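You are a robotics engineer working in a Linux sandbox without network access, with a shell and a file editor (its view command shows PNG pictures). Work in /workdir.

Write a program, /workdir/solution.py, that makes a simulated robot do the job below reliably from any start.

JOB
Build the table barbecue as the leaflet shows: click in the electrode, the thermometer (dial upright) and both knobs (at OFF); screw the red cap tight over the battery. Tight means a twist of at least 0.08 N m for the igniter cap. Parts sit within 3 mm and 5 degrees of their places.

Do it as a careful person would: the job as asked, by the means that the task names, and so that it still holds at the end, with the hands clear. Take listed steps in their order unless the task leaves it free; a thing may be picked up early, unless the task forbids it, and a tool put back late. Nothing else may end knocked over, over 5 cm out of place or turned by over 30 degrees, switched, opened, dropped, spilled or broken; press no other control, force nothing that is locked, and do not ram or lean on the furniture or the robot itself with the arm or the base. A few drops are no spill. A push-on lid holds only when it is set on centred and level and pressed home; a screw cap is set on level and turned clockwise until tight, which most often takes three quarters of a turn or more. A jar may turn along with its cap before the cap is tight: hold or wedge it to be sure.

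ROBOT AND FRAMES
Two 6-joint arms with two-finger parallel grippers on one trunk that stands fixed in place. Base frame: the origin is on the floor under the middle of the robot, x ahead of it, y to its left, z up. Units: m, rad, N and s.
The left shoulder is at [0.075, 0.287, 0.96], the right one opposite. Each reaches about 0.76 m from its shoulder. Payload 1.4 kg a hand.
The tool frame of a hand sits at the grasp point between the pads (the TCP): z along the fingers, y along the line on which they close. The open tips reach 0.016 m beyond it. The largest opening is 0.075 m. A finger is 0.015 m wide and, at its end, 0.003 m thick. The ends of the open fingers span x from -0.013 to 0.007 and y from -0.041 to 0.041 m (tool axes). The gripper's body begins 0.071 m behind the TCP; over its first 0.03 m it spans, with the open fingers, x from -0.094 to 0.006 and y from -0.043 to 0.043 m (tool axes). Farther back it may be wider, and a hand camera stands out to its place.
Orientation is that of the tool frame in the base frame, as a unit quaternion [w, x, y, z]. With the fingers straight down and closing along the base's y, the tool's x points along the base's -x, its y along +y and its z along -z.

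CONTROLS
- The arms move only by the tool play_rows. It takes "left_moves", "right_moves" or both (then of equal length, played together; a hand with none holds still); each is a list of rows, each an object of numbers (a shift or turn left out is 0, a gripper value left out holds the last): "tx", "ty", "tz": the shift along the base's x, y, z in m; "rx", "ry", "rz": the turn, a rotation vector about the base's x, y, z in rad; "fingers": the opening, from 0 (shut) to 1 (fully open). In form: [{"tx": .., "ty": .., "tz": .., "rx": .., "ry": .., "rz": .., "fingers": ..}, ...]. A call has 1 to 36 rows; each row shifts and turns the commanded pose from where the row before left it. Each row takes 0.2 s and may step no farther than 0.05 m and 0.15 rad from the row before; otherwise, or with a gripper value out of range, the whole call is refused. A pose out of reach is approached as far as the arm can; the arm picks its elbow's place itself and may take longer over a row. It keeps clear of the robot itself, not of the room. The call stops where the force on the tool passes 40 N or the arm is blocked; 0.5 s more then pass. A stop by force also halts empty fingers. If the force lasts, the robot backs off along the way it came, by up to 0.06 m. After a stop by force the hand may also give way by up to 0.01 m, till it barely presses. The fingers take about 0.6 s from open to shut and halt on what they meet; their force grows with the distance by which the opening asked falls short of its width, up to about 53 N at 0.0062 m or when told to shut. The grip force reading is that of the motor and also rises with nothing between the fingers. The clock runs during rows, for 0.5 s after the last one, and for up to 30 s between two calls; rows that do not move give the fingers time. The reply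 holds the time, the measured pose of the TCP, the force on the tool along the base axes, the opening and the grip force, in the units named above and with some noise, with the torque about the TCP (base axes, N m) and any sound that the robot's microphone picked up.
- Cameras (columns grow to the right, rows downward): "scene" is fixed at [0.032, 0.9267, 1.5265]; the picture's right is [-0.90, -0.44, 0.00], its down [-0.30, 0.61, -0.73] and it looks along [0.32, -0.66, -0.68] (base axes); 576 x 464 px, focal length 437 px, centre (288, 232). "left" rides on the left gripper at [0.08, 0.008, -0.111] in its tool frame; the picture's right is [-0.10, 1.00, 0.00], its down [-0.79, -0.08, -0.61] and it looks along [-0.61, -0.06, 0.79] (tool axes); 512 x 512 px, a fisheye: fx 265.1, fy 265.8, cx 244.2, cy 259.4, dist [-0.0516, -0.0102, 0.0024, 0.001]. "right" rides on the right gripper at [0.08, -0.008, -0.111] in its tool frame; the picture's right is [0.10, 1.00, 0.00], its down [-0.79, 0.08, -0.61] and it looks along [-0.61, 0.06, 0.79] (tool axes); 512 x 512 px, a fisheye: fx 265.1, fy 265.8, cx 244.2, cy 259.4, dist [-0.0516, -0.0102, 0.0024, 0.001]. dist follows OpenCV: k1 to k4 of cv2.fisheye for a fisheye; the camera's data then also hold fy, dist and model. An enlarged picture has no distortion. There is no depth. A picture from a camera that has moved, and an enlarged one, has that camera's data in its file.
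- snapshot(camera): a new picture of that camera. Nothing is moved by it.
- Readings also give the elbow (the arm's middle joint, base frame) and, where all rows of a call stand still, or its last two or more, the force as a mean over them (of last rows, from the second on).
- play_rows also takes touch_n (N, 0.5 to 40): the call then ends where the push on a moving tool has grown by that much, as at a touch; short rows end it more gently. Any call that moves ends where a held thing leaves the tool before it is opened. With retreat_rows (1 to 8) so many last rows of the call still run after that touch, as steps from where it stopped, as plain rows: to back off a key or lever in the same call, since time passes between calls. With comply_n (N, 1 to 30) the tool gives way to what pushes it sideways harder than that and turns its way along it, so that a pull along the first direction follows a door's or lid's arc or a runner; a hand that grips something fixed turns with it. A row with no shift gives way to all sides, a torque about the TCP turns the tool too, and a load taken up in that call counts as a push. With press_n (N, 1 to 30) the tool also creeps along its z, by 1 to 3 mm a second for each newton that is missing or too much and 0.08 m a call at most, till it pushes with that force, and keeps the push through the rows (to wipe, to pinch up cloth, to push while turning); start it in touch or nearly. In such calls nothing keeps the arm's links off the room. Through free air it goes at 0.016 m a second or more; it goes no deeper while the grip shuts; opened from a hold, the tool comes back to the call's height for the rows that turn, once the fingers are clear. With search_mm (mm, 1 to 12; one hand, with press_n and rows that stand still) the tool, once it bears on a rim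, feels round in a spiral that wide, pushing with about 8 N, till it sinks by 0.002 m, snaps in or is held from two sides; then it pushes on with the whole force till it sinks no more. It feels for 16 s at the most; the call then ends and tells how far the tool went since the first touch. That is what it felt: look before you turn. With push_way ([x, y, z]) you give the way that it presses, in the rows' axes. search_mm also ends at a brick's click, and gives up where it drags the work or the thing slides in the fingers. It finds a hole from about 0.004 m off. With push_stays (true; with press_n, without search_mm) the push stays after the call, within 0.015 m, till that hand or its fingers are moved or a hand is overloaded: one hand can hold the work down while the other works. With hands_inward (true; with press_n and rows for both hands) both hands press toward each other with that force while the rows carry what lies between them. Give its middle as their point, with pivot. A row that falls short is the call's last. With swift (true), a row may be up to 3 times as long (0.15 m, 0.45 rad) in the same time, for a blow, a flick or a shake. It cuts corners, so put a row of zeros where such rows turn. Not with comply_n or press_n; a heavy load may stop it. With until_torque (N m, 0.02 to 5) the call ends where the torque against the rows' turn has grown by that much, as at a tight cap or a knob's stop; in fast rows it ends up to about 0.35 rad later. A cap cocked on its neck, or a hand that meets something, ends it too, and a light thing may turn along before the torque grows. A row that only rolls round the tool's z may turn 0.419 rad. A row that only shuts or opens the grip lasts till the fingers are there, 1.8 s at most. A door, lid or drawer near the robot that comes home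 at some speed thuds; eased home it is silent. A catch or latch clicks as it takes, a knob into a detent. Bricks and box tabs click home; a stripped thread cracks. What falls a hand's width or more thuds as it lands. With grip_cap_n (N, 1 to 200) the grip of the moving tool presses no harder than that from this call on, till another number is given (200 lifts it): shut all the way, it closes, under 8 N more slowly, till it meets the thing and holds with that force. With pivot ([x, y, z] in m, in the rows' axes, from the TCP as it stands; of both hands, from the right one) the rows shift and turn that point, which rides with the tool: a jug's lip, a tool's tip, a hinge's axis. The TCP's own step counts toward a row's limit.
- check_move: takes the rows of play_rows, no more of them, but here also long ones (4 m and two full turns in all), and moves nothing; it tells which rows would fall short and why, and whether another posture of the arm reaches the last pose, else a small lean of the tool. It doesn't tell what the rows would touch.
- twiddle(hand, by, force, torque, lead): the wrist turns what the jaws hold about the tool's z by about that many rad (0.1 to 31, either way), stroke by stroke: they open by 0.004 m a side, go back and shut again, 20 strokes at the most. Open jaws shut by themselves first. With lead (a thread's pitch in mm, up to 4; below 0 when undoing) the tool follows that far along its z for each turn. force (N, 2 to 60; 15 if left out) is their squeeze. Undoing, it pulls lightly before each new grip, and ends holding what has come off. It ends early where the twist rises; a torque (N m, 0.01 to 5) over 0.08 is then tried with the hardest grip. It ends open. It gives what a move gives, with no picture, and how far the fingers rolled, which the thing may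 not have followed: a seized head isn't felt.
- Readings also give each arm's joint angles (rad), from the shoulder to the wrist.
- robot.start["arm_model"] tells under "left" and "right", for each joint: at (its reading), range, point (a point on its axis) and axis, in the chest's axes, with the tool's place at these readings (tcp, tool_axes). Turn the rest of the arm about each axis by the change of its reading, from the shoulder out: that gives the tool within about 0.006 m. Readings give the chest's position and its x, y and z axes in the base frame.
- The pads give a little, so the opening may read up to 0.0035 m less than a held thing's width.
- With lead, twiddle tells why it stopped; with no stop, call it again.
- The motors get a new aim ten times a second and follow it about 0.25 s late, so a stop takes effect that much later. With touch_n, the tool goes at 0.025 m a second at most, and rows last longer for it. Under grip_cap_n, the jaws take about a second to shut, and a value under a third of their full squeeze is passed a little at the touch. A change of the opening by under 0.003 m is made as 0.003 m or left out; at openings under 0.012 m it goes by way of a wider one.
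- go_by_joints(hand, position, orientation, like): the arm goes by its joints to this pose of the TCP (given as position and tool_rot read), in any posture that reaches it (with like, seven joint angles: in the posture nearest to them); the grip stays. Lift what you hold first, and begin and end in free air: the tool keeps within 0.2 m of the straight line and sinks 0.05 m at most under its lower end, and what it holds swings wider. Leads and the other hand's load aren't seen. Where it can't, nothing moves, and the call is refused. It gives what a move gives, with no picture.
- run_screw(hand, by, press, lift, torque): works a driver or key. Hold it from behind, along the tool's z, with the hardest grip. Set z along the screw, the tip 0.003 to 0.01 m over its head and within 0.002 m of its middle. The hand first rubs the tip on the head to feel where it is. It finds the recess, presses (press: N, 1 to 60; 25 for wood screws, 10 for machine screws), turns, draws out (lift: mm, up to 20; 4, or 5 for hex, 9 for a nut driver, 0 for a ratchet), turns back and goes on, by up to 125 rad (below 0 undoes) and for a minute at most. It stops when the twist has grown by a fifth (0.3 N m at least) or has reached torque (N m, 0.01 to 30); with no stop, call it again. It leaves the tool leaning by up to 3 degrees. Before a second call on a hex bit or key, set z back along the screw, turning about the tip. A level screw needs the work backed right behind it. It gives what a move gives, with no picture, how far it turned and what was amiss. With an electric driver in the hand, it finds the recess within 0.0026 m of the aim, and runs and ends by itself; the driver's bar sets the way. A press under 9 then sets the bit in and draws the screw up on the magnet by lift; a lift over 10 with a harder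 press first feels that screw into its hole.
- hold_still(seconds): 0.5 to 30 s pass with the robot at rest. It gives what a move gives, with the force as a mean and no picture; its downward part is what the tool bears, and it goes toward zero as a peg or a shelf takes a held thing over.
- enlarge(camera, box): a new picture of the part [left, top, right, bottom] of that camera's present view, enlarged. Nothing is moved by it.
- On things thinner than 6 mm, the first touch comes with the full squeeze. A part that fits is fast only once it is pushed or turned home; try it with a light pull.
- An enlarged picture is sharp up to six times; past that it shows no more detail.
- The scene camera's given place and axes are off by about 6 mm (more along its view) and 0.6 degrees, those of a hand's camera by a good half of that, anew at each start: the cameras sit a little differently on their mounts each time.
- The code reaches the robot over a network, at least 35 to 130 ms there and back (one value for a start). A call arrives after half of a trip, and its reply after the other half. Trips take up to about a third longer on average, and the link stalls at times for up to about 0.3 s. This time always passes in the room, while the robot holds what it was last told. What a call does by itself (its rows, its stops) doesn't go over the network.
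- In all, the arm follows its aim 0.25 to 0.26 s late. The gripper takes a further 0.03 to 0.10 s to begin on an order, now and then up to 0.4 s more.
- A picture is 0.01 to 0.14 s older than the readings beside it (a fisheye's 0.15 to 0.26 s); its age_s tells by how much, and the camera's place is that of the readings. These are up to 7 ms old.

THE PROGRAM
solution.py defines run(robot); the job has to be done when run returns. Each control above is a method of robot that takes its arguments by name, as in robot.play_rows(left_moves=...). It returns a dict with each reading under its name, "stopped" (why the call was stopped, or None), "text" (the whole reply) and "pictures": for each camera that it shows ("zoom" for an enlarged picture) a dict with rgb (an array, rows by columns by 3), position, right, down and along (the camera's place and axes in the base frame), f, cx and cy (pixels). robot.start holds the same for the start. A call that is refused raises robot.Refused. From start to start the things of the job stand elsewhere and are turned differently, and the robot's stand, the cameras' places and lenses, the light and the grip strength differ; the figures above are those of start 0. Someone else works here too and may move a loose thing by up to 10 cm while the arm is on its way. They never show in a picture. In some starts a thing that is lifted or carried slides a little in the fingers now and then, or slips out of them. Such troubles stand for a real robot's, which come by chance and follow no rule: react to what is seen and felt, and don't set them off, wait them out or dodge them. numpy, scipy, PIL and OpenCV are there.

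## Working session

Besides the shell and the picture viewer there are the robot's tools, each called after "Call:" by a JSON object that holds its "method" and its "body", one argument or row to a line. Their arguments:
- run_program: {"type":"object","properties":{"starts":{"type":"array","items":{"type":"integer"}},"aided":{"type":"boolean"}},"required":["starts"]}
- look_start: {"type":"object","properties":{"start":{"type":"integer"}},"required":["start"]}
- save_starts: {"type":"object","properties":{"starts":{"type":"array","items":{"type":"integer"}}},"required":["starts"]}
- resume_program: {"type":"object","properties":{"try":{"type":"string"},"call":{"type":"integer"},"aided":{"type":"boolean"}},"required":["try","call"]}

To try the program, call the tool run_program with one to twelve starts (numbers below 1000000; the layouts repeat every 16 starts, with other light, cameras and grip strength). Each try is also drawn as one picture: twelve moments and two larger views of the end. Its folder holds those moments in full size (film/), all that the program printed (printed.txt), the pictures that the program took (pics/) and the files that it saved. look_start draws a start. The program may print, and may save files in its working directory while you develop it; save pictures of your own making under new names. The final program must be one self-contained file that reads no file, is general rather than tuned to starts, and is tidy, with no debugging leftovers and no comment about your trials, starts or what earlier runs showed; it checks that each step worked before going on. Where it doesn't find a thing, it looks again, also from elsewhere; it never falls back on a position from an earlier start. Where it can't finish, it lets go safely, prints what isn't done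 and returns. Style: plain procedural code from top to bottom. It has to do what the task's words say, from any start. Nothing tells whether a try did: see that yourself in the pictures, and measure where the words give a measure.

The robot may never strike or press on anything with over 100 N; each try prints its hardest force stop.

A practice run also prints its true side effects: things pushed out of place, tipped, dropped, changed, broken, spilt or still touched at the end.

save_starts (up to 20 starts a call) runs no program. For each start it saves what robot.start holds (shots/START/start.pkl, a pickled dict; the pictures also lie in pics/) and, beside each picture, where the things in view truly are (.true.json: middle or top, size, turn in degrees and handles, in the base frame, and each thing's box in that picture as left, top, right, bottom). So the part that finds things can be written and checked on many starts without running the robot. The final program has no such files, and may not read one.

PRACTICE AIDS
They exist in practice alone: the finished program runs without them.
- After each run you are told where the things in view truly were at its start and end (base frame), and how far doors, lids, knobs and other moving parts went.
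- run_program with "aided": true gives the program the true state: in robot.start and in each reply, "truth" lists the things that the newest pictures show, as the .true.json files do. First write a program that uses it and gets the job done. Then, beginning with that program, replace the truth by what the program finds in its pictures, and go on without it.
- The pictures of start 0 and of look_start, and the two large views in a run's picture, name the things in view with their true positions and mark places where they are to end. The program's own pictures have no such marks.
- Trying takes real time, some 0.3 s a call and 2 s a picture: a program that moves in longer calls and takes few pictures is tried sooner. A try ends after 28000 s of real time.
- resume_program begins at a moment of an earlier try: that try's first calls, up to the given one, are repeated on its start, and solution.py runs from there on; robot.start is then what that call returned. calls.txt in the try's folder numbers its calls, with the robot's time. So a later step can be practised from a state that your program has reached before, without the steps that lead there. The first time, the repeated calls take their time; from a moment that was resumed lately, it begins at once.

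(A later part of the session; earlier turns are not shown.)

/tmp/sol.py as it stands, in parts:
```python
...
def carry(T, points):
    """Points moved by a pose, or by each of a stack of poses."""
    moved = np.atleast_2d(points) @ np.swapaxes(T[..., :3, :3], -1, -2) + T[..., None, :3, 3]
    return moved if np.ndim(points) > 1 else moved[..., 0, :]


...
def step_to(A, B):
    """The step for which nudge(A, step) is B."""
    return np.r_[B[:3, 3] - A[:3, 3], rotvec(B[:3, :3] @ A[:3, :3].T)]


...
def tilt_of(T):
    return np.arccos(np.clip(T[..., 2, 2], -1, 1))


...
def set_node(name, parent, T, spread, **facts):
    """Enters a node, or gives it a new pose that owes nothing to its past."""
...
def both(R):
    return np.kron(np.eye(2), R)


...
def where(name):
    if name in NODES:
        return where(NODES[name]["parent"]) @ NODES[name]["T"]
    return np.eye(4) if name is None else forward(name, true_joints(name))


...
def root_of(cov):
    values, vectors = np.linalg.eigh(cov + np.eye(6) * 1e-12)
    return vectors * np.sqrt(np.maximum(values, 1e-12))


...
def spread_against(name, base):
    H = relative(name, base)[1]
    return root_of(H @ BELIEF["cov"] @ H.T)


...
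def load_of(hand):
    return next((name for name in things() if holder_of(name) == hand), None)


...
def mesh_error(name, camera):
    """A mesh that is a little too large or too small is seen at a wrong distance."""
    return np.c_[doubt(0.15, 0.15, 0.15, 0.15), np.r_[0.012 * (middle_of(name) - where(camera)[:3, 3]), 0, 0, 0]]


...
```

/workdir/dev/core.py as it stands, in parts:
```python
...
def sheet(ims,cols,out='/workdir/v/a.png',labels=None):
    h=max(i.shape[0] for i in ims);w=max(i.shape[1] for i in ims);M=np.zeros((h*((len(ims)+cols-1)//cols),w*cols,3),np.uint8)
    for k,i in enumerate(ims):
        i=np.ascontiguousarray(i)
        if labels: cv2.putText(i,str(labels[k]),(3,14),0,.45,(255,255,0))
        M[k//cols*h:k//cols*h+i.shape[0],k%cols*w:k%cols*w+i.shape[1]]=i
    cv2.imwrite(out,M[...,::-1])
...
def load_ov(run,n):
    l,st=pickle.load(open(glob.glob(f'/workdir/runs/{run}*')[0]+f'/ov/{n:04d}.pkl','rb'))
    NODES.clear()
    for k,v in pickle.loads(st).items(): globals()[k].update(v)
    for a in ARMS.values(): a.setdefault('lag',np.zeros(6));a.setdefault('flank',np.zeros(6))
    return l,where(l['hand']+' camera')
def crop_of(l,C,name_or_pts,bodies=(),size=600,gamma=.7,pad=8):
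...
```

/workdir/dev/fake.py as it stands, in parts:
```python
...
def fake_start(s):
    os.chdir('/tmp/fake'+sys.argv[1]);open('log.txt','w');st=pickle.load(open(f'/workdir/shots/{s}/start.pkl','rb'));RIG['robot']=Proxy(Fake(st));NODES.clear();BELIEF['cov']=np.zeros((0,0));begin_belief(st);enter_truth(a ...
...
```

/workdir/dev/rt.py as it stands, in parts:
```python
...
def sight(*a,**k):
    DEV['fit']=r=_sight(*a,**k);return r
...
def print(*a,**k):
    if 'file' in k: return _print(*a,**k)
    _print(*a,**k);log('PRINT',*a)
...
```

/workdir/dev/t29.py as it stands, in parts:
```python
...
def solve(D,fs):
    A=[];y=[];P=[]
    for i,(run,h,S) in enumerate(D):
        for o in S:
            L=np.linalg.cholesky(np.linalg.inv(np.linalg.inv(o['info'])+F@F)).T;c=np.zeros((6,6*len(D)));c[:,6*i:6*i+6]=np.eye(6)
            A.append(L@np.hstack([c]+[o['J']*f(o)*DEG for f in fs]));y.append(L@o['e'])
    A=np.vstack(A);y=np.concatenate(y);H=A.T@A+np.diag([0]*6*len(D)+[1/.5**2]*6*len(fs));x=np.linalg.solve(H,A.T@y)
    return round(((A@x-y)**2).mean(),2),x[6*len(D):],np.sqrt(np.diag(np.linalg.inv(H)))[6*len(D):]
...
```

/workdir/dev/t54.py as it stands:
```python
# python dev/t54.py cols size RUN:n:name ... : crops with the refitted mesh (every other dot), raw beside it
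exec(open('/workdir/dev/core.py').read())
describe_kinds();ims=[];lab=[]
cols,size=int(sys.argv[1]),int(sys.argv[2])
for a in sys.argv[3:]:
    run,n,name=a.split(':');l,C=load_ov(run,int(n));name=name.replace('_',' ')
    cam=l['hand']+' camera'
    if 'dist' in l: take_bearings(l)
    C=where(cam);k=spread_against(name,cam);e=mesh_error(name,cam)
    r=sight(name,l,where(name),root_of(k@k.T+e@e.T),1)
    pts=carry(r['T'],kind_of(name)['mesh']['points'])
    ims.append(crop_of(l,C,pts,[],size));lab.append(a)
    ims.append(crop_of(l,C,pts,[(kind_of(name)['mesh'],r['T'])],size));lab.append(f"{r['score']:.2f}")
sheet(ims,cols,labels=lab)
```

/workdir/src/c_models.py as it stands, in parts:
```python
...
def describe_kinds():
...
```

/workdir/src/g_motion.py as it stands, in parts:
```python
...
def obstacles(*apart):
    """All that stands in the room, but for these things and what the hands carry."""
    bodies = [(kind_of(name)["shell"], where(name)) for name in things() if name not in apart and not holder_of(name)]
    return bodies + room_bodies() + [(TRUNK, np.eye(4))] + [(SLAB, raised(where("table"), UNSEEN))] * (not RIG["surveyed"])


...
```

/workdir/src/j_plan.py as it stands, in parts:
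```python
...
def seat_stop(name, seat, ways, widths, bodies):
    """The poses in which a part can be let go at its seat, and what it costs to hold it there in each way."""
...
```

View /workdir/v/a.png

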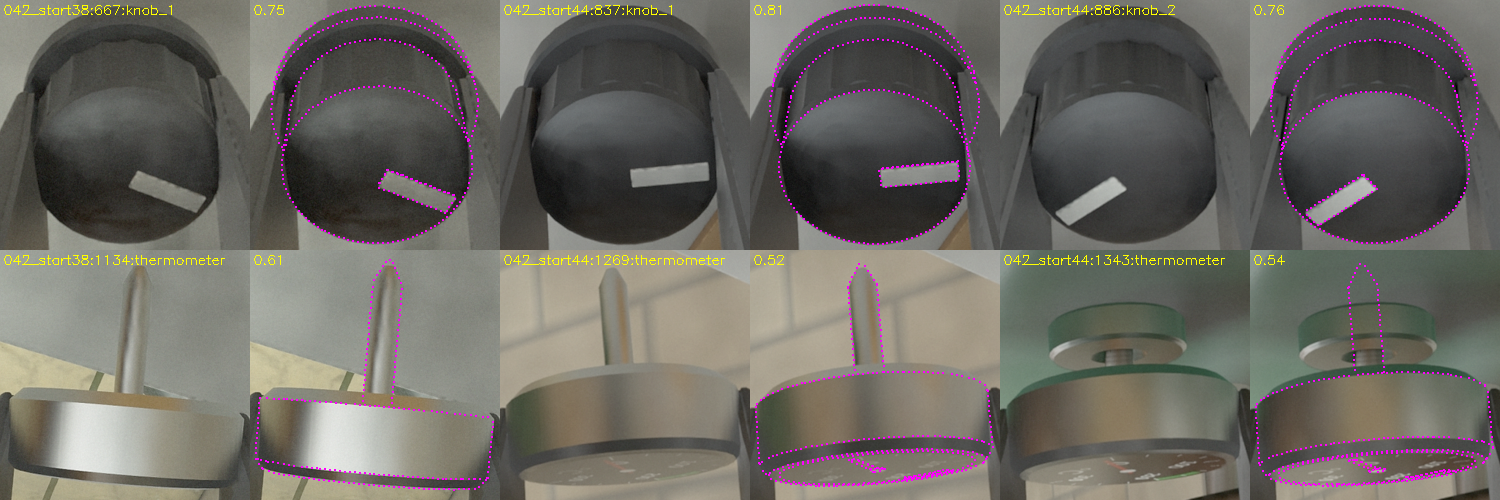

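```bash
cd /workdir && grep -h "cand thermometer.* Z" runs/03[5-9]*/log.txt runs/04*/log.txt | sed 's/  */ /g' | head -5; grep -H "cand thermometer.* Z" runs/0[34]*/log.txt | sed 's/  */ /g; s/runs.//; s/.log.txt//' | awk '{print $1,$6,$9,$11,$19,$20}' | tr '\n' ';'; echo; W=135 ./lg 042_start38 1133 1335 | grep -E "SEAT|FIND_M|REACH|PRESS|TROUB|SET_UP|TRAVEL" | awk 'NR%2==1 || !/SEAT/' | cut -c1-120 | head -50
```

```text
 7 7 cand thermometer 7 Z m 0.35 s 0.59 c -0.35 b -0.33 v 1.00 err 553 135
 8 7 cand thermometer 8 Z m 0.30 s 0.29 c 0.02 b 0.23 v 0.87 err 63 127
 9 7 cand thermometer 9 Z m 0.44 s 0.39 c 0.12 b 0.13 v 1.00 err 302 86
 23 27 cand thermometer 23 Z m 0.54 s 0.57 c 0.09 b -0.21 v 0.83 err 415 102
 24 27 cand thermometer 24 Z m 0.50 s 0.56 c -0.14 b 0.02 v 1.00 err 418 78
037_start17: 7 0.35 0.59 553 135;037_start17: 8 0.30 0.29 63 127;037_start17: 9 0.44 0.39 302 86;037_start17: 23 0.54 0.57 415 102;037_start17: 24 0.50 0.56 418 78;037_start17: 43 0.40 0.39 793 89;037_start17: 44 0.35 0.37 362 125;037_start17: 55 0.71 0.59 3 1;037_start22: 22 0.55 0.57 522 17;037_start22: 33 0.35 0.33 177 54;037_start22: 44 0.32 0.30 119 57;037_start22: 56 0.28 0.33 421 42;037_start22: 59 0.30 0.42 136 36;037_start22: 60 0.27 0.37 102 87;037_start22: 61 0.53 0.48 220 46;037_start22: 66 0.29 0.39 645 71;037_start22: 67 0.32 0.42 639 73;037_start22: 74 0.56 0.55 565 24;037_start22: 75 0.42 0.55 682 24;037_start22: 81 0.58 0.61 4 64;037_start22: 88 0.32 0.34 359 39;037_start22: 91 0.44 0.54 255 71;037_start22: 92 0.47 0.50 286 13;037_start22: 93 0.43 0.54 255 71;037_start22: 96 0.24 0.27 168 53;037_start22: 97 0.10 0.28 244 19;037_start22: 107 0.14 0.38 802 116;039_start17: 23 0.29 0.40 176 90;039_start17: 32 0.40 0.52 68 7;039_start17: 33 0.22 0.38 245 133;039_start17: 41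 0.29 0.36 701 81;039_start17: 55 0.72 0.60 4 1;039_start21: 12 0.46 0.56 405 101;039_start21: 20 0.31 0.46 188 90;039_start21: 23 0.57 0.56 323 91;039_start21: 29 0.19 0.23 677 47;039_start21: 45 0.25 0.32 43 91;039_start21: 48 0.29 0.31 277 100;039_start21: 55 0.52 0.42 298 96;039_start21: 58 0.40 0.31 345 38;039_start21: 61 0.30 0.36 198 99;039_start21: 66 0.28 0.29 686 82;039_start21: 69 0.49 0.39 846 41;039_start21: 80 0.50 0.64 219 81;039_start21: 88 0.41 0.31 371 41;039_start21: 91 0.35 0.57 302 90;039_start21: 96 0.30 0.34 445 104;039_start21: 99 0.52 0.42 856 39;039_start21: 107 0.27 0.30 394 105;039_start21: 110 0.25 0.23 215 93;039_start21: 113 0.57 0.46 358 34;039_start22: 11 0.44 0.48 179 94;039_start22: 12 0.39 0.44 268 21;039_start22: 21 0.36 0.36 195 44;039_start22: 31 0.55 0.55 796 150;039_start22: 32 0.40 0.69 726 107;039_start22: 45 0.42 0.32 993 68;039_start22: 54 0.79 0.70 5 63;039_start30: 15 0.44 0.35 380 103;039_start30: 32 0.24 0.29 849 104;039_start30: 43 0.73 0.74 2 1;040_start32: 14 0.52 0.41 285 80;040_start32: 24 0.56 0.66 295 96;040_start32: 29 0.26 0.22 556 5;040_start32: 32 0.39 0.37 702 7;040_start32: 33 0.28 0.38 688 6;040_start32: 40 0.54 0.55 703 96;040_start32: 41 0.52 0.57 581 96;040_start32: 42 0.55 0.45 725 84;040_start32: 45 0.41 0.41 72 94;040_start32: 46 0.39 0.38 74 127;040_start32: 47 0.60 0.50 481 83;040_start32: 53 0.34 0.55 144 138;040_start32: 58 0.27 0.28 425 70;040_start32: 64 0.40 0.38 157 79;040_start32: 65 0.45 0.45 293 168;040_start32: 68 0.00 0.24 414 150;040_start32: 69 0.60 0.52 159 77;040_start32: 72 0.68 0.67 4 90;040_start35: 21 0.35 0.36 16 102;040_start35: 37 0.28 0.32 813 103;040_start35: 40 0.36 0.35 662 94;040_start35: 46 0.20 0.34 190 86;040_start35: 49 0.93 0.74 3 8;041_start33: 13 0.78 0.71 12 2;041_start36: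 18 0.22 0.34 106 55;041_start36: 19 0.00 0.39 203 65;041_start36: 27 0.81 0.64 5 0;042_start38: 10 0.28 0.39 190 83;042_start38: 11 0.39 0.37 219 136;042_start38: 17 0.33 0.32 264 35;042_start38: 18 0.29 0.37 237 133;042_start38: 24 0.09 0.36 184 53;042_start38: 25 0.26 0.38 146 72;042_start38: 31 0.36 0.43 750 71;042_start38: 40 0.49 0.35 996 74;042_start38: 41 0.41 0.36 945 120;042_start38: 50 0.83 0.73 4 63;042_start38:1338 Z s c 90 ;042_start38:1341 Z s c 116 ;042_start38:1342 Z s c 137 ;042_start38:1347 Z s c 137 ;042_start38:1350 Z s c 40 ;042_start38:1351 Z s c 45 ;042_start38:1354 Z s c 49 ;042_start38:1355 Z s c 143 ;042_start38:1358 Z s c 103 ;042_start38:1361 Z s c 81 ;042_start38:1362 Z s c 81 ;042_start38:1368 Z s c 149 ;042_start38:1369 Z s c 82 ;042_start38:1370 Z s c 131 ;042_start38:1373 Z s c 139 ;042_start38:1378 Z s c 145 ;042_start38:1379 Z s c 65 ;042_start44: 30 0.43 0.55 829 78;042_start44: 31 0.38 0.52 858 78;042_start44: 34 0.36 0.26 992 43;042_start44: 40 0.48 0.53 1024 90;042_start44: 43 0.49 0.59 167 169;042_start44: 50 0.75 0.56 15 4;
1133 1582 FIND_MARKS thermometer
1134 1582 TRAVEL right [398. 252. 965.] tilt 59
1139 1595 SEAT thermometer believed -1.1 2.8 34.5 |0.3 0.2 0.1 true [-0.2 1.7 33.] tilt 1 yaw -69
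1144 1598 SEAT thermometer believed 4.5 -0.6 33.0 |-2.4 -3.7 0.1 true [2. 0.1 33.] tilt 0 yaw -70
1150 1603 SEAT thermometer believed 0.5 0.1 28.6 |-0.1 -0.5 0.5 true [-2.5 -1.3 29.] tilt 4 yaw -69
1158 1610 SEAT thermometer believed -1.8 0.1 31.0 |-1.0 0.8 -0.5 true [-3.7 -0.6 32.1] tilt 5 yaw -70
1169 1621 SEAT thermometer believed -0.6 1.0 21.0 |-1.2 0.4 -1.8 true [-2.6 -0.3 22.] tilt 4 yaw -70
1176 1627 SEAT thermometer believed 2.8 -0.4 25.8 |1.2 -0.9 0.6 true [0.4 -2.4 27.1] tilt 5 yaw -69
1182 1633 SEAT thermometer believed 0.2 -0.2 28.6 |1.4 -0.4 0.6 true [-1.6 -2.5 29.1] tilt 5 yaw -69
1193 1643 SEAT thermometer believed 0.1 -1.9 29.4 |-0.5 0.0 0.5 true [-0.8 -3.4 30.] tilt 4 yaw -69
1205 1654 SEAT thermometer believed -0.5 -0.5 20.2 |-1.3 1.2 -0.3 true [-1.7 -1.5 21.1] tilt 5 yaw -70
1213 1663 SEAT thermometer believed -0.5 -0.5 28.9 |0.2 -0.5 0.0 true [-2.1 -2.1 30.] tilt 4 yaw -70
1221 1670 SET_UPRIGHT thermometer
1221 1670 FIND_MARKS thermometer
1223 1673 FIND_MARKS thermometer
1224 1673 PRESS_HOME thermometer
1228 1678 SEAT thermometer believed -10.7 4.1 13.1 |1.4 3.4 0.3 true [-6.5 -5.5 17.6] tilt 24 yaw 79
1232 1685 TROUBLE press_home it does not click
1232 1685 TROUBLE put_in it does not click
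1232 1685 TRAVEL right [332. 154. 986.] tilt 40
1235 1689 TRAVEL right [398. 253. 967.] tilt 63
1238 1693 SEAT thermometer believed 6.3 -3.1 34.2 |-4.5 -9.4 -0.4 true [3.5 -11.8 41.] tilt 27 yaw 78
1243 1698 SEAT thermometer believed -3.5 1.7 36.5 |-0.0 -1.5 0.4 true [-0.1 -6.1 39.8] tilt 17 yaw 78
1247 1702 SEAT thermometer believed -0.8 -0.1 35.8 |0.8 0.2 0.4 true [4.2 -8.3 38.6] tilt 15 yaw 78
1254 1709 SEAT thermometer believed -1.2 3.4 32.9 |-1.0 1.0 -0.9 true [12. -8.6 38.1] tilt 7 yaw 82
1262 1716 SEAT thermometer believed -1.3 -0.9 35.5 |0.1 2.0 -0.0 true [13.3 -9.9 41.1] tilt 5 yaw 83
1275 1728 SEAT thermometer believed 3.7 -1.7 40.6 |-3.2 -6.1 0.3 true [13.2 -9.2 40.1] tilt 6 yaw 83
1283 1737 SEAT thermometer believed 1.4 -1.7 21.6 |-1.6 -1.7 0.9 true [23.8 -15.8 18.] tilt 2 yaw 82
1291 1744 SEAT thermometer believed -0.4 1.1 26.3 |-0.1 0.2 0.1 true [24.8 -15.5 19.] tilt 1 yaw 83
1298 1750 SEAT thermometer believed 0.8 13.4 34.2 |2.9 0.9 -1.9 true [30.9 -19. 27.2] tilt 8 yaw 81
1306 1759 SEAT thermometer believed -1.5 -1.4 23.3 |0.3 0.5 0.0 true [32.3 -17.9 21.] tilt 3 yaw 83
1315 1768 SET_UPRIGHT thermometer
1315 1768 FIND_MARKS thermometer
1316 1768 REACH_BACK thermometer
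1320 1774 TROUBLE set_upright the fingers missed it
1320 1774 TROUBLE put_in the fingers missed it
1324 1779 TRAVEL right [329. 200. 960.] tilt 40
1327 1783 TRAVEL left [392. 262. 991.] tilt 2
1327 1783 TRAVEL right [230. -490. 890.] tilt 0
1334 1800 TROUBLE take it is not where it was
1335 1803 TRAVEL left [375. 251. 985.] tilt 11
```

```bash
cd /workdir && W=118 ./lg 042_start44 1325 1348 | grep -vE "home_in" | tail -24; ls runs/0[0-3]* -d | tr '\n' ' ' | sed 's/runs.//g' | cut -c1-100; cat > dev/t57.py <<'E'
exec(open('/workdir/dev/core.py').read())
describe_kinds();ims=[];lab=[]
for a in ['040_start35:49','042_start38:50','039_start30:43','041_start36:27','041_start33:13','042_start44:50']:
    run,n=a.split(':');n=int(n);l,C=load_ov(run,n)
    c=[c for c in pickle.load(open(glob.glob(f'runs/{run}')[0]+'/cands.pkl','rb')) if c['n']==n and c['name']=='thermometer'][-1]
    pts=carry(c['T'],KINDS['thermometer']['mesh']['points'])
    ims.append(crop_of(l,C,pts,[],250));lab.append(a)
    ims.append(crop_of(l,C,pts,[(KINDS['thermometer']['mesh'],c['T'])],250));lab.append('')
sheet(ims,6,labels=lab)
E
python dev/t57.py
```

```text
1329 1829 see thermometer 1329 W False 0.44 259 0.0 0.0 -0.0 |-0.0 0.0 -0.0
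1329 1829 see thermometer 1329 W True 0.55 151 0.0 0.1 -0.0 |0.1 -0.1 0.0
1329 1829 SEAT thermometer believed -0.3 -0.3 27.6 |0.5 0.0 -0.3 true [-0.4 -1.8 27.] tilt 0 yaw -1
1330 1831 > [0.2 -0.2 -2.5] did [-0.5 -0.1 -2.1] at [-0.7 0.2 29.5] F [-2.2 -1.1 -1.] 
1331 1832 > [0.4 -0.1 -2.5] did [-0.1 0.1 -2.4] at [-0.8 0.3 27.1] F [-2.2 -0.6 -1.1] 
1332 1834 > [0.5 -0.2 -2.5] did [1.4 -0.3 -2.] at [0.6 0. 25.1] F [-2.1 -0.9 0.1] 
1333 1835 > [-0.4 -0. -2.5] did [-0.7 -1. -1.8] at [-0.1 -1. 23.3] F [-2.4 -1.1 -0.2] 
1334 1836 > [0.1 0.6 -2.5] did [0.5 -0.1 -2.2] at [0.4 -1.1 21.2] F [-2.5 -1.4 -0.3] 
1335 1837 > [-0.2 0.6 -2.5] did [-0.2 0. -1.5] at [0.2 -1.1 19.7] F [-1.5 -1.1 2.3] 
1336 1838 > [-0.1 0.6 -2.5] w [-3.3 0. 0.] did [0.1 1. -1.3] at [0.4 -0.1 18.3] F [0.7 0.6 3.6] 
1337 1839 > [-0.2 0.1 -2.5] w [-0.5 0. 0.] did [-0.1 -0.7 -4.8] at [0.2 -0.8 13.6] F [0.1 -0.8 2.5] 
1338 1840 > [-0.1 0.5 -2.5] w [-0.2 0. 0.] did [-0.1 0. -1.1] at [0.2 -0.8 12.5] F [-3.6 -0.8 4.6] 
1339 1842 > [-0.1 0.5 -2.5] w [-0.6 0. 0.] did [0. 0.6 -1.2] at [0.2 -0.2 11.3] F [-1.4 0.6 7.8] 
1340 1843 > [0. 0. 0.8] did [-0. -0.2 0.] at [0.2 -0.4 11.3] F [0.8 -0.1 2.3] 
1340 1843 lower 11 calls [-0.3 0.3 31.6] -> [0.2 -0.4 11.3] rot [-1.1 -0.3 -0.]
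1341 1843 see hood 1341 W True 0.53 102 0.6 1.6 -0.6 |0.2 -0.0 0.2
1342 1843 see thermometer 1342 Z True 0.54 235 -0.1 0.2 0.1 |0.0 -0.0 -0.1
1342 1843 SEAT thermometer believed 0.2 0.3 8.0 |0.4 -1.3 -0.3 true [0. -0.1 7.] tilt 1 yaw -1
1342 1843 SET_UPRIGHT thermometer
1342 1843 FIND_MARKS thermometer
1343 1843 see thermometer 1343 Z True 0.54 233 -0.1 0.1 0.0 |0.0 0.0 -0.2
1343 1843 see thermometer 1343 Z True 0.55 232 -0.0 0.1 0.0 |-0.0 0.0 -0.3
1343 1843 PRESS_HOME thermometer
1345 1850 LET_GO thermometer
002_start0 003_start4 004_start0 005_start1 005_start14 005_start4 006_start12 007_start0 007_start7
```

View /workdir/v/a.png

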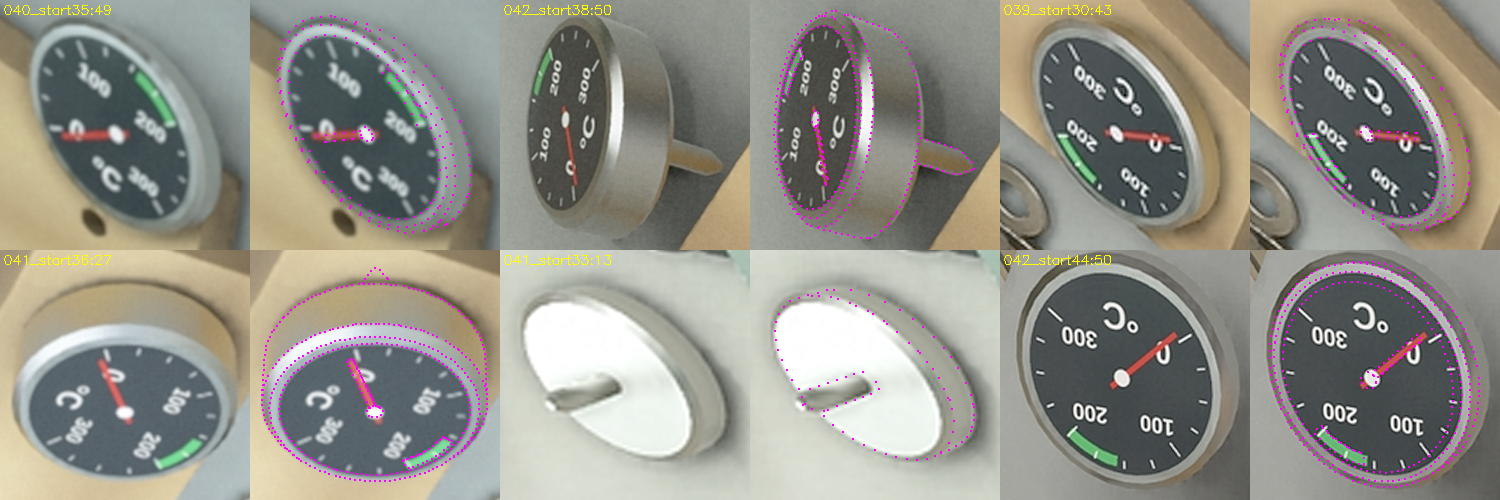

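```bash
cd /workdir && cat dev/fake.py | cut -c1-220; cat dev/ed.py; grep -n "^def " dev/truth.py dev/core.py | cut -c1-110
```

```text
# kinematic stand-in for the robot: checks plans and routes offline
import os,sys;os.environ['OPENBLAS_NUM_THREADS']='1'
os.makedirs('/tmp/fake'+sys.argv[1],exist_ok=True)
exec(open('/workdir/dev/rt.py').read())
class Fake:
    Refused=Exception
    def __init__(s,st): s.start=st;s.t=0;s.T={h:pose(Rotation.from_quat(st[h+'_tool_rot'],scalar_first=True).as_matrix(),st[h+'_position']) for h in HANDS};s.g={h:.075 for h in HANDS};s.low=(1,'')
    def play_rows(s,left_moves=(),right_moves=(),**o):
        stop=None
        for h,rows in zip(HANDS,(left_moves,right_moves)):
            for r in rows:
                st=np.array([r.get(k,0) for k in('tx','ty','tz','rx','ry','rz')]);assert norm(st[:3])<=.05 and norm(st[3:])<=.15
                s.T[h]=nudge(s.T[h],st);s.t+=.2
                if 'fingers' in r: s.g[h]=r['fingers']*.075 or DEV['width']
                if joint_room(joints_for(h,s.T[h]))<0: print('LIMIT',h,joints_for(h,s.T[h]))
        rep=dict(stopped=stop,time_s=s.t,heard='snap' if 'press_n' in o else None)
        for h in HANDS:
            rep.update({h+'_position':s.T[h][:3,3],h+'_tool_rot':Rotation.from_matrix(s.T[h][:3,:3]).as_quat(scalar_first=True),h+'_joint angles':np.insert(joints_for(h,s.T[h]),2,0),h+'_finger_gap':s.g[h],h+'_force':[0,0
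        return rep
FRICTION[:]=1e-9;BACKLASH[:]=0
def picture(h,around=None): return dict(hand=h)
def observe(*a,**k): return True
def save(t): pass
def tell(*a): pass
_take=take
def take(n,p): DEV['width']=p['width'];DEV['w']+=p['hand'][0];_take(n,p)
def fake_start(s):
    os.chdir('/tmp/fake'+sys.argv[1]);open('log.txt','w');st=pickle.load(open(f'/workdir/shots/{s}/start.pkl','rb'));RIG['robot']=Proxy(Fake(st));NODES.clear();BELIEF['cov']=np.zeros((0,0));begin_belief(st);enter_truth(a
def look_about(h): return {}
def scan(h): pass
def take_bearings(l): return True
def share_in_view(*a): return 1
def find_marks(n): pass
def screw_tight(n,s): pass
_grasp=grasp
def grasp(n,p): DEV['width']=p['width'];_grasp(n,p)
def look_at(*a): return True
def seat_miss(*a): return 0
_lower=lower
def lower(h,aim,*a,**k):
    n=load_of(h)
    if n and DEV.get('floor') is not None: aim=raised(aim,max(0,DEV['floor']-(aim@NODES[n]['T'])[2,3]))
    _lower(h,aim,*a,**k)
_sd=set_down
def set_down(n,h,s): DEV['floor']=(where(h)@s)[2,3];_sd(n,h,s)
_pi=put_in
def put_in(n,s,r): DEV['floor']=(where(host_of(n))@r)[2,3];_pi(n,s,r)
_fp=fit_part
def fit_part(n,s):
    DEV['w']+=' '+n[:3]+':';t=time.time();_fp(n,s)
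    if time.time()-t>20: DEV['w']+=f'({time.time()-t:.0f}s)'
if __name__=='__main__':
    describe_kinds();only=[a for a in sys.argv[1:] if not a.isdigit()]
    for s in [int(a) for a in sys.argv[1:] if a.isdigit()]:
        fake_start(s);DEV['w']='';t=time.time()
        for k in KINDS.values():
            if 'shunned' in k: k['shunned']*=0
        for k in SEATS:
            for n,seat in zip(things(k),SEATS[k]['seats']):
                if only and k not in only and list(SEATS).index(k)<max(map(list(SEATS).index,only)): set_node(n,host_of(n),seat,SEATED,seat=seat)
                elif only and k not in only: NODES[n]['seat']=seat
        _assemble();clear_hands()
        print(s,DEV['w'],[k for k,_ in open_seats()],f"robot {DEV['t']:.0f}s real {time.time()-t:.0f}",flush=True)
def sub(f,a,b):
    f='/workdir/'+(f if '.' in f else 'src/'+f+'.py');s=open(f).read();assert s.count(a)==1,(f,a,s.count(a));open(f,'w').write(s.replace(a,b))
def redef(f,name,text):
    """replace a top-level def by new text"""
    import re
    f='/workdir/'+(f if '.' in f else 'src/'+f+'.py');s=open(f).read();m=re.search(r'^def '+name+r'\(.*?(?=^\S|\Z)',s,re.S|re.M);assert m,name
    tail='\n\n\n' if m.end()<len(s) else '\n\n\n'
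    open(f,'w').write(s[:m.start()]+(text.strip('\n')+tail if text.strip() else '')+s[m.end():])
dev/truth.py:3:def all_truth(s):
dev/truth.py:8:def truth_kind(t): return {'tube':'burner','block':'rack'}.get(t['name'].split()[-1],t['name'].
dev/truth.py:9:def truth_pose(t):
dev/truth.py:16:def enter_truth(tr,s,sd=1):
dev/core.py:6:def cpose(p): return pose(Rotation.from_matrix(np.array([p['right'],p['down'],p['along']]).T).as
dev/core.py:7:def draw(lens,bodies,sc=1.5,others=(),col=(255,0,255),crop=None,sp=3):
dev/core.py:15:def sheet(ims,cols,out='/workdir/v/a.png',labels=None):
dev/core.py:22:def refine(build,p,groups,fixed=(),iters=8,scan=3.0,prior=2.0,pose_sd=(0.004,0.02),verbose=True
dev/core.py:63:def rpose(r,h): return pose(Rotation.from_quat(r[h+'_tool_rot'],scalar_first=True).as_matrix(),
dev/core.py:64:def camspread(C,T,dp=0.005,dr=0.03): return np.block([[np.eye(3)*dp,-skew(T[:3,3]-C[:3,3])*dr],
dev/core.py:66:def reset():
dev/core.py:69:def read_of(h,q): return shift(*-ARMS[h]['errors'][FOOT])@forward(h,q)
dev/core.py:70:def replay(l):
dev/core.py:73:def load_ov(run,n):
dev/core.py:79:def crop_of(l,C,name_or_pts,bodies=(),size=600,gamma=.7,pad=8):
```

```bash
cd /workdir && sed -n 9,22p dev/truth.py | cut -c1-260; cat > dev/t58.py <<'E'
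import sys;sys.argv=['x','t']
src=open('/workdir/dev/fake.py').read().split("if __name__")[0];exec(src)
describe_kinds()
for s in range(16):
    fake_start(s)
    set_node('hood','firebox',SEATS['hood']['seats'][0],SEATED)
    f=KINDS['thermometer'];n=28
    st=seat_stop('thermometer',SEATS['thermometer']['seats'][0],f['tools'][:n],f['widths'][:n],obstacles('thermometer'))
    ps=np.arange(-60,76,5);o=''
    for h in range(2):
        c=st['costs'][h];ok=c.min(1)<1.5
        o+=f" {HANDS[h][0]}: "+(f"{ps[ok].min()}..{ps[ok].max()} span@30 {(c[18]<4).sum()*15}" if ok.any() else '-')
    print(s,np.round(carry(where('hood'),np.array([0,-.038,0]))[:2]*1000),np.round(where('thermometer')[:2,3]*1000),'tilt %.0f'%(tilt_of(where('thermometer'))/DEG),o)
E
python dev/t58.py
```

```text
def truth_pose(t):
    k=truth_kind(t);T=pose(rot_z(t['yaw']*DEG),[*t['centre'][:2],t['foot_top_z'][0]-.74])
    if k=='firebox': T=T@shift(0,.0305,0)
    if k=='knob': T=T@shift(0,-.001,0)
    if k in('electrode','thermometer','battery'): T=pose(rot_z(t['yaw']*DEG)@rot_y(t['tilt']*DEG),np.array(t['centre'])-[0,0,.74])@shift(0,0,-t['size'][2]/2)
    elif t.get('tilt',0)>2: T=T@pose(rot_y(t['tilt']*DEG))
    return T
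def enter_truth(tr,s,sd=1):
    RIG['surveyed']=True
    cnt={}
    for t in tr:
        k=truth_kind(t);cnt[k]=cnt.get(k,0)+1;n=k+(f' {cnt[k]}' if k in('burner','tent','grate','knob') else '')
        set_node(n,'table',truth_pose(t),doubt(sd,.1,.05,sd),kind=k,wander=WANDERS.get(k,ON_TABLE),seat=None)
        if k=='firebox': set_node('stand','table',shift(*ROOM[s%16],0)@shift(.0124,.0064,0),doubt(8,0,0,.5),kind='stand',wander=doubt(0,0,0,0))
0 [473. 207.] [ 363. -147.] tilt 90  l: -40..75 span@30 180 r: 55..75 span@30 0
1 [510. 252.] [439.  18.] tilt 180  l: -40..75 span@30 150 r: 70..75 span@30 0
2 [499. 250.] [433. -32.] tilt 180  l: -40..75 span@30 150 r: 65..75 span@30 0
3 [522. 202.] [ 428. -149.] tilt 6  l: -40..75 span@30 150 r: 60..75 span@30 0
4 [510. 214.] [ 460. -148.] tilt 0  l: -50..75 span@30 120 r: 60..75 span@30 0
5 [486.  94.] [ 399. -237.] tilt 0  l: -45..75 span@30 150 r: 40..75 span@30 0
6 [400. 254.] [ 317. -198.] tilt 52  l: -40..75 span@30 195 r: 55..75 span@30 0
7 [438. 206.] [ 324. -199.] tilt 0  l: -45..75 span@30 180 r: 50..75 span@30 0
8 [526. 201.] [ 479. -240.] tilt 5  l: -40..75 span@30 135 r: 60..75 span@30 0
9 [422. 211.] [ 366. -116.] tilt 0  l: -45..75 span@30 180 r: 50..75 span@30 0
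10 [472. 214.] [ 404. -178.] tilt 0  l: -45..75 span@30 165 r: 55..75 span@30 0
11 [444. 201.] [ 387. -270.] tilt 0  l: -40..75 span@30 180 r: 50..75 span@30 0
12 [409. 262.] [ 338. -217.] tilt 0  l: -40..75 span@30 195 r: 55..75 span@30 0
13 [482. 167.] [ 349. -248.] tilt 52  l: -45..75 span@30 165 r: 50..75 span@30 0
14 [479. 264.] [ 411. -129.] tilt 0  l: -55..75 span@30 135 r: -
15 [470. 209.] [ 348. -157.] tilt 0  l: -45..75 span@30 165 r: 55..75 span@30 0
```

```bash
cd /workdir && W=120 ./lg 042_start38 222 232 | grep -vE "^[0-9]* [0-9]* >|friction" | tail -12;  W=120 ./lg 042_start38 268 270 | grep -E "see|SEAT"; W=120 ./lg 042_start38 348 349 | grep -E "see|SEAT"; W=120 ./lg 042_start38 865 896 | grep -E "cap"; python dev/t54.py 6 250 042_start38:230:burner_2 042_start38:231:burner_2 042_start38:348:burner_2 042_start38:868:cap 042_start38:869:cap 042_start38:882:cap
```

```text
 226 367 SEAT burner 2 believed 0.2 0.0 -0.3 |-0.5 -0.0 -0.0 true [-0.5 -0.3 1.] tilt 0 yaw 0
 226 367 LET_GO burner 2
 229 374 CHECK_SEATED burner 2
 230 374 see firebox 230 W True 0.60 789 0.2 -0.2 0.0 |-0.0 -0.0 0.1
 230 374 see burner 2 230 W True 0.55 198 -0.6 0.5 -6.0 |-3.7 2.7 1.7
 231 374 see burner 2 231 Z True 0.57 193 0.1 -0.2 0.9 |1.7 -0.2 -0.9
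 231 374 see burner 2 230 W True 0.57 166 0.3 -0.0 -0.7 |-0.2 -0.1 0.1
 231 374 TROUBLE check_seated it does not sit right
 231 374 TROUBLE put_in it does not sit right
 231 374 PRINT burner: it does not sit right
 231 374 RECOVER burner
 231 374 BACK_OFF left
 268 426 CHECK_SEATED burner 2
 269 426 see firebox 269 W True 0.59 740 0.6 -0.1 0.2 |0.0 -0.1 -0.0
 269 426 see burner 2 269 W True 0.61 163 -1.0 0.4 -0.9 |0.0 -0.0 0.5
 270 426 see burner 2 270 Z True 0.62 189 0.7 -0.1 0.2 |-0.8 -0.9 -0.1
 270 426 see burner 2 269 W True 0.59 169 0.1 -0.0 -0.4 |0.0 -0.0 0.1
 270 426 SEAT burner 2 believed 0.0 -0.5 -0.4 |1.0 -0.7 0.5 true [-0.5 0.7 1.] tilt 0 yaw 0
 348 531 see firebox 348 W True 0.65 710 0.5 0.7 -0.0 |0.1 -0.1 0.0
 348 531 see burner 1 348 W True 0.53 238 -0.4 0.5 -0.2 |-1.0 -0.4 -0.5
 349 531 see burner 1 349 Z True 0.57 179 0.1 -0.2 -0.2 |-0.4 -0.6 0.1
 349 531 see burner 1 348 W True 0.53 187 0.2 -0.1 -0.3 |0.0 -0.1 0.0
 349 531 see burner 2 348 W True 0.55 188 3.9 -5.4 -2.4 |-5.6 -6.1 5.5
 349 531 SEAT burner 1 believed -0.4 -0.2 -0.2 |1.2 -1.4 -0.4 true [-0.7 -0.7 1.] tilt 0 yaw -1
 865 1170 TAKE cap right cost 2.0
 869 1178 see cap 869 Z False 0.05 64 0.0 0.0 0.0 |0.0 -0.0 0.0
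 869 1178 LOSE cap
 869 1178 PRINT cap: it is not where it was
 869 1178 RECOVER cap
 875 1187 SEARCH ['firebox', 'cap']
 877 1190 cand cap 877 W m 1.07 s 0.73 c 0.89 b -0.05 v 1.00 err 5 0
 878 1190 cand cap 878 Z m 1.00 s 0.68 c 0.81 b 0.04 v 1.00 err 6 0
 878 1190 TAKE cap right cost 2.1
 881 1194 see cap 881 W False 0.10 99 -0.0 -0.0 0.0 |-0.0 -0.0 0.0
 882 1194 see cap 882 Z False 0.13 140 -0.0 -0.0 0.0 |-0.0 -0.0 0.0
 882 1194 LOSE cap
 882 1194 PRINT cap: it is not where it was
 882 1194 RECOVER cap
 888 1203 SEARCH ['firebox', 'cap']
 890 1205 cand cap 890 W m 1.08 s 0.74 c 0.90 b -0.06 v 1.00 err 3 0
 891 1205 cand cap 891 Z m 1.02 s 0.69 c 0.84 b 0.03 v 1.00 err 6 0
 891 1205 TAKE cap right cost 2.3
 893 1208 see cap 893 W True 0.96 92 -2.7 1.3 0.6 |0.2 0.4 -0.3
 894 1208 see cap 894 Z True 0.92 127 -0.0 0.3 0.0 |0.3 -0.1 -2.1
```

View /workdir/v/a.png

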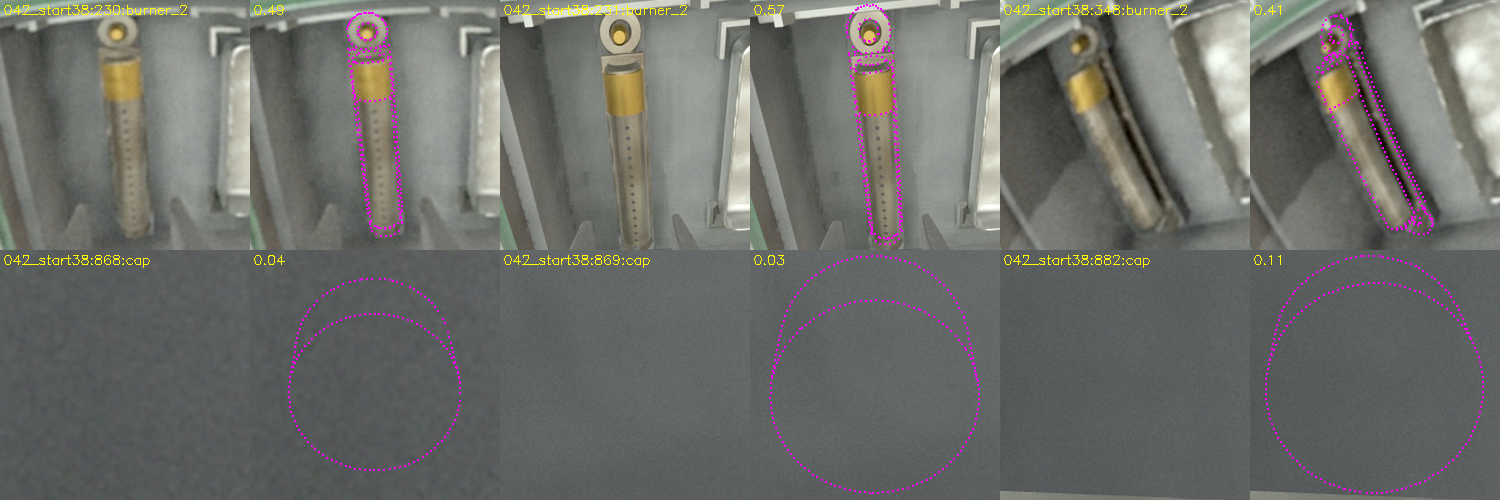

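```bash
cd /workdir && cat > dev/t59.py <<'E'
# spurious gains of the wide search for held parts
exec(open('/workdir/dev/core.py').read())
describe_kinds();out=[]
run=sys.argv[1]
for f in sorted(glob.glob(f'runs/{run}/ov/*.pkl')):
    n=int(f[-8:-4]);l,C=load_ov(run,n);name=load_of(l['hand'])
    if not name: continue
    cam=l['hand']+' camera';node=NODES[name]
    k,e=spread_against(name,cam),mesh_error(name,cam);cov=k@k.T+e@e.T
    r=sight(name,l,where(name),root_of(cov),1)
    if r['count']<40: continue
    w=both(where(node['parent'])[:3,:3])@node['wander'];wide=sight(name,l,where(name),root_of(cov+w@w.T),5)
    step=step_to(where(name),wide['T']);far=step@wide['info']@np.linalg.solve(np.eye(6)+cov@wide['info'],step)>20
    out.append((n,name,'dist' in l,r['score'],wide['score'],far,both(where(name)[:3,:3].T)@step))
pickle.dump(out,open(f'/tmp/g_{run}.pkl','wb'))
E
(OPENBLAS_NUM_THREADS=1 python dev/t59.py 042_start38 & OPENBLAS_NUM_THREADS=1 python dev/t59.py 042_start44; wait); python - <<'E'
import pickle,numpy as np
np.set_printoptions(precision=0,suppress=True)
for run in('042_start38','042_start44'):
    o=pickle.load(open(f'/tmp/g_{run}.pkl','rb'))
    for k in dict.fromkeys(x[1].split()[0] for x in o):
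        a=[x for x in o if x[1].startswith(k)]
        print(run[-2:],k,len(a),'tight %.2f..%.2f..%.2f'%tuple(np.percentile([x[3] for x in a],[0,50,100])),' '.join(f"{x[0]}:{x[3]:.2f}+{x[4]-x[3]:.2f}" for x in a if x[5] and x[4]>x[3]+.05)[:330])
E
```

```text
38 electrode 13 tight 0.55..0.60..0.68 
38 cup 8 tight 0.59..0.62..0.67 131:0.59+0.05
38 burner 33 tight 0.53..0.65..0.74 
38 tent 20 tight 0.56..0.63..0.80 481:0.58+0.06
38 grate 14 tight 0.46..0.51..0.61 
38 knob 38 tight 0.40..0.60..0.81 700:0.46+0.06 701:0.40+0.12 706:0.48+0.08
38 battery 11 tight 0.56..0.62..0.78 834:0.56+0.07
38 cap 12 tight 0.61..0.75..0.85 911:0.85+0.07 966:0.81+0.07 967:0.61+0.10
38 hood 6 tight 0.49..0.51..0.57 
38 thermometer 66 tight 0.31..0.60..0.72 1140:0.62+0.06 1224:0.66+0.05 1227:0.41+0.18 1228:0.46+0.05 1231:0.48+0.10 1235:0.31+0.05 1238:0.45+0.08 1287:0.52+0.06 1302:0.51+0.09
44 electrode 24 tight 0.26..0.49..0.68 111:0.42+0.11 125:0.34+0.11 160:0.33+0.33 161:0.26+0.14
44 cup 7 tight 0.61..0.67..0.78 215:0.69+0.07
44 burner 31 tight 0.33..0.57..0.79 279:0.42+0.17 283:0.41+0.19 300:0.39+0.19 303:0.54+0.06 312:0.33+0.34 328:0.51+0.10 347:0.48+0.11
44 tent 24 tight 0.54..0.64..0.88 
44 grate 49 tight 0.38..0.46..0.62 635:0.45+0.10 638:0.45+0.09 644:0.46+0.08 654:0.40+0.09 679:0.43+0.07 681:0.43+0.06 692:0.43+0.06 700:0.40+0.11 706:0.45+0.07 711:0.43+0.08 716:0.44+0.08 720:0.44+0.09 723:0.40+0.10 730:0.38+0.11
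44 knob 22 tight 0.52..0.60..0.81 
44 battery 17 tight 0.42..0.78..0.85 945:0.77+0.07 953:0.78+0.10 956:0.79+0.08
44 cap 12 tight 0.48..0.82..0.96 1072:0.48+0.15
44 hood 8 tight 0.52..0.55..0.55 
44 thermometer 26 tight 0.32..0.51..0.63 1299:0.40+0.09 1301:0.34+0.24 1309:0.50+0.09 1324:0.34+0.14
```

```bash
cd /workdir && W=112 ./lg 042_start44 262 312 | grep -E "see burner|SEAT|lower|TRAVEL|TAKE|held" | awk '!/see burner/ || $8<0.56 || /[3-9]\.[0-9]/' | head -34
```

```text
 265 422 lower 4 calls [1.2 0.1 11.9] -> [-0.9 0.8 -0.7] rot [1. 0.5 -0.4]
 269 427 held -1.6 0.2 -1.9 |-0.4 -0.8 -0.5
 269 427 TRAVEL left [428. 180. 887.] tilt 4
 273 433 SEAT burner 2 believed -2.0 1.5 86.0 |-0.1 1.0 0.3 true [-1.7 3.5 85.] tilt 0 yaw 1
 274 433 SEAT burner 2 believed -1.7 2.0 86.1 |-0.0 1.0 0.3 true [-1.7 3.5 85.] tilt 0 yaw 1
 277 437 SEAT burner 2 believed 0.4 -0.3 90.2 |0.4 0.1 0.1 true [-0.3 -0.4 90.] tilt 0 yaw 0
 279 441 see burner 2 279 W True 0.60 159 -0.3 0.0 -1.4 |1.0 7.5 -0.2
 279 441 SEAT burner 2 believed 0.4 -3.8 20.5 |-8.3 -0.2 -0.0 true [-0.2 -1.4 10.] tilt 9 yaw 0
 283 446 see burner 2 283 W True 0.61 73 3.6 -0.6 -1.5 |-0.1 2.7 0.3
 283 446 SEAT burner 2 believed 0.6 5.1 8.3 |-3.2 -0.3 -0.1 true [-0.6 2.5 5.] tilt 5 yaw 0
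 285 447 SEAT burner 2 believed -0.5 -0.7 13.2 |-1.0 -1.3 0.1 true [-1.1 -3.5 12.] tilt 3 yaw 0
 287 449 SEAT burner 2 believed 0.3 0.9 14.6 |0.0 -0.3 0.0 true [-0.1 -3.4 15.] tilt 0 yaw 0
 294 457 lower 7 calls [0.9 -0.4 18.6] -> [0.6 -0.6 12.2] rot [-0. 0.3 0.1]
 295 457 SEAT burner 2 believed 0.4 0.6 8.3 |-0.3 -0.1 0.1 true [-1.1 -3.5 11.] tilt 0 yaw 0
 297 459 SEAT burner 2 believed -0.1 -0.7 8.8 |-0.2 -0.1 0.1 true [-1. -4.5 12.] tilt 0 yaw 0
 300 461 see burner 2 300 W True 0.57 62 3.2 -0.1 -1.2 |-0.3 -4.0 -1.5
 300 461 SEAT burner 2 believed -0.3 3.1 12.9 |4.5 -0.2 -1.4 true [-1. -4.5 16.] tilt 0 yaw 0
 303 464 SEAT burner 2 believed -0.4 0.5 13.3 |-0.1 0.9 1.3 true [-0.8 -6.5 15.] tilt 4 yaw 1
 305 466 SEAT burner 2 believed -0.1 -0.4 13.2 |-0.2 1.1 -0.3 true [-0.7 -7.5 14.] tilt 4 yaw -1
 311 473 lower 6 calls [-0.4 0.1 17.2] -> [2.1 -0.8 9.3] rot [1.5 0.5 -0.6]
 312 473 see burner 2 312 W True 0.64 54 0.5 0.0 -0.2 |-0.3 -4.0 -0.0
 312 473 SEAT burner 2 believed 0.3 2.8 5.3 |3.4 1.5 -0.6 true [0. -4.4 11.] tilt 0 yaw -1
```

```bash
cd /workdir && W=112 ./lg 042_start44 50 200 | grep -E "see electrode|SEAT el|TAKE el|SET_DOWN|held|PUT_IN el|FOUND" | head -22; python dev/t54.py 6 250 042_start44:111:electrode 042_start44:125:electrode 042_start44:160:electrode 042_start44:283:burner_2 042_start44:300:burner_2 042_start44:1301:thermometer
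```

```text
 53 122 FOUND firebox 2/0; hood 6/0; grate 1 6/1; tent 1 3/0; cup 3/0; thermometer 4/4; knob 1 2/0; battery 6/0;
 53 122 TAKE electrode right cost 2.1
 55 128 see electrode 55 W True 0.69 89 -1.7 1.8 0.5 |-0.0 0.2 -0.2
 56 128 see electrode 56 Z True 0.61 173 -0.2 -0.1 0.6 |-0.1 0.0 -0.3
 59 131 see electrode 59 Z True 0.58 173 -0.6 0.5 1.3 |0.0 -0.0 -0.2
 66 139 see electrode 66 Z True 0.49 129 -0.3 0.4 1.0 |-0.4 -0.3 -0.1
 66 139 held -0.9 0.2 -2.1 |0.2 0.0 0.1
 66 139 SET_DOWN electrode firebox [-45. -130. 95.]
 70 150 see electrode 70 W True 0.67 75 0.3 0.2 0.1 |-0.0 0.1 -0.0
 78 160 see electrode 78 W True 0.62 57 4.5 3.9 -0.3 |-0.0 0.0 0.2
 79 160 see electrode 79 Z True 0.58 93 -1.1 -0.9 0.0 |-0.0 -0.1 0.7
 79 160 TAKE electrode left cost 0.0
 85 174 see electrode 85 W True 0.64 90 2.6 -0.5 0.9 |0.0 0.1 0.3
 86 174 see electrode 86 Z True 0.63 173 -0.9 -0.3 1.5 |0.1 0.1 -0.6
 89 177 see electrode 89 Z True 0.63 174 -0.6 -0.2 1.5 |0.0 0.0 0.1
 97 187 see electrode 97 Z False 0.44 147 -0.0 0.0 -0.0 |-0.0 0.0 0.0
 97 187 see electrode 97 Z True 0.44 145 -0.9 -1.1 0.6 |-3.5 3.7 -0.8
 97 187 held 1.2 -0.2 -0.2 |0.3 4.2 0.9
 97 187 PUT_IN electrode roll 0
 102 199 see electrode 102 W True 0.50 69 -0.2 -0.2 -0.4 |0.1 -0.1 -0.0
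 102 199 SEAT electrode believed 0.1 1.1 91.3 |0.0 -0.7 -0.1 true [-2.5 1.8 118.1] tilt 174 yaw -177
 104 199 see electrode 104 Z True 0.53 138 0.0 -0.0 -0.0 |0.2 -0.1 0.5
```

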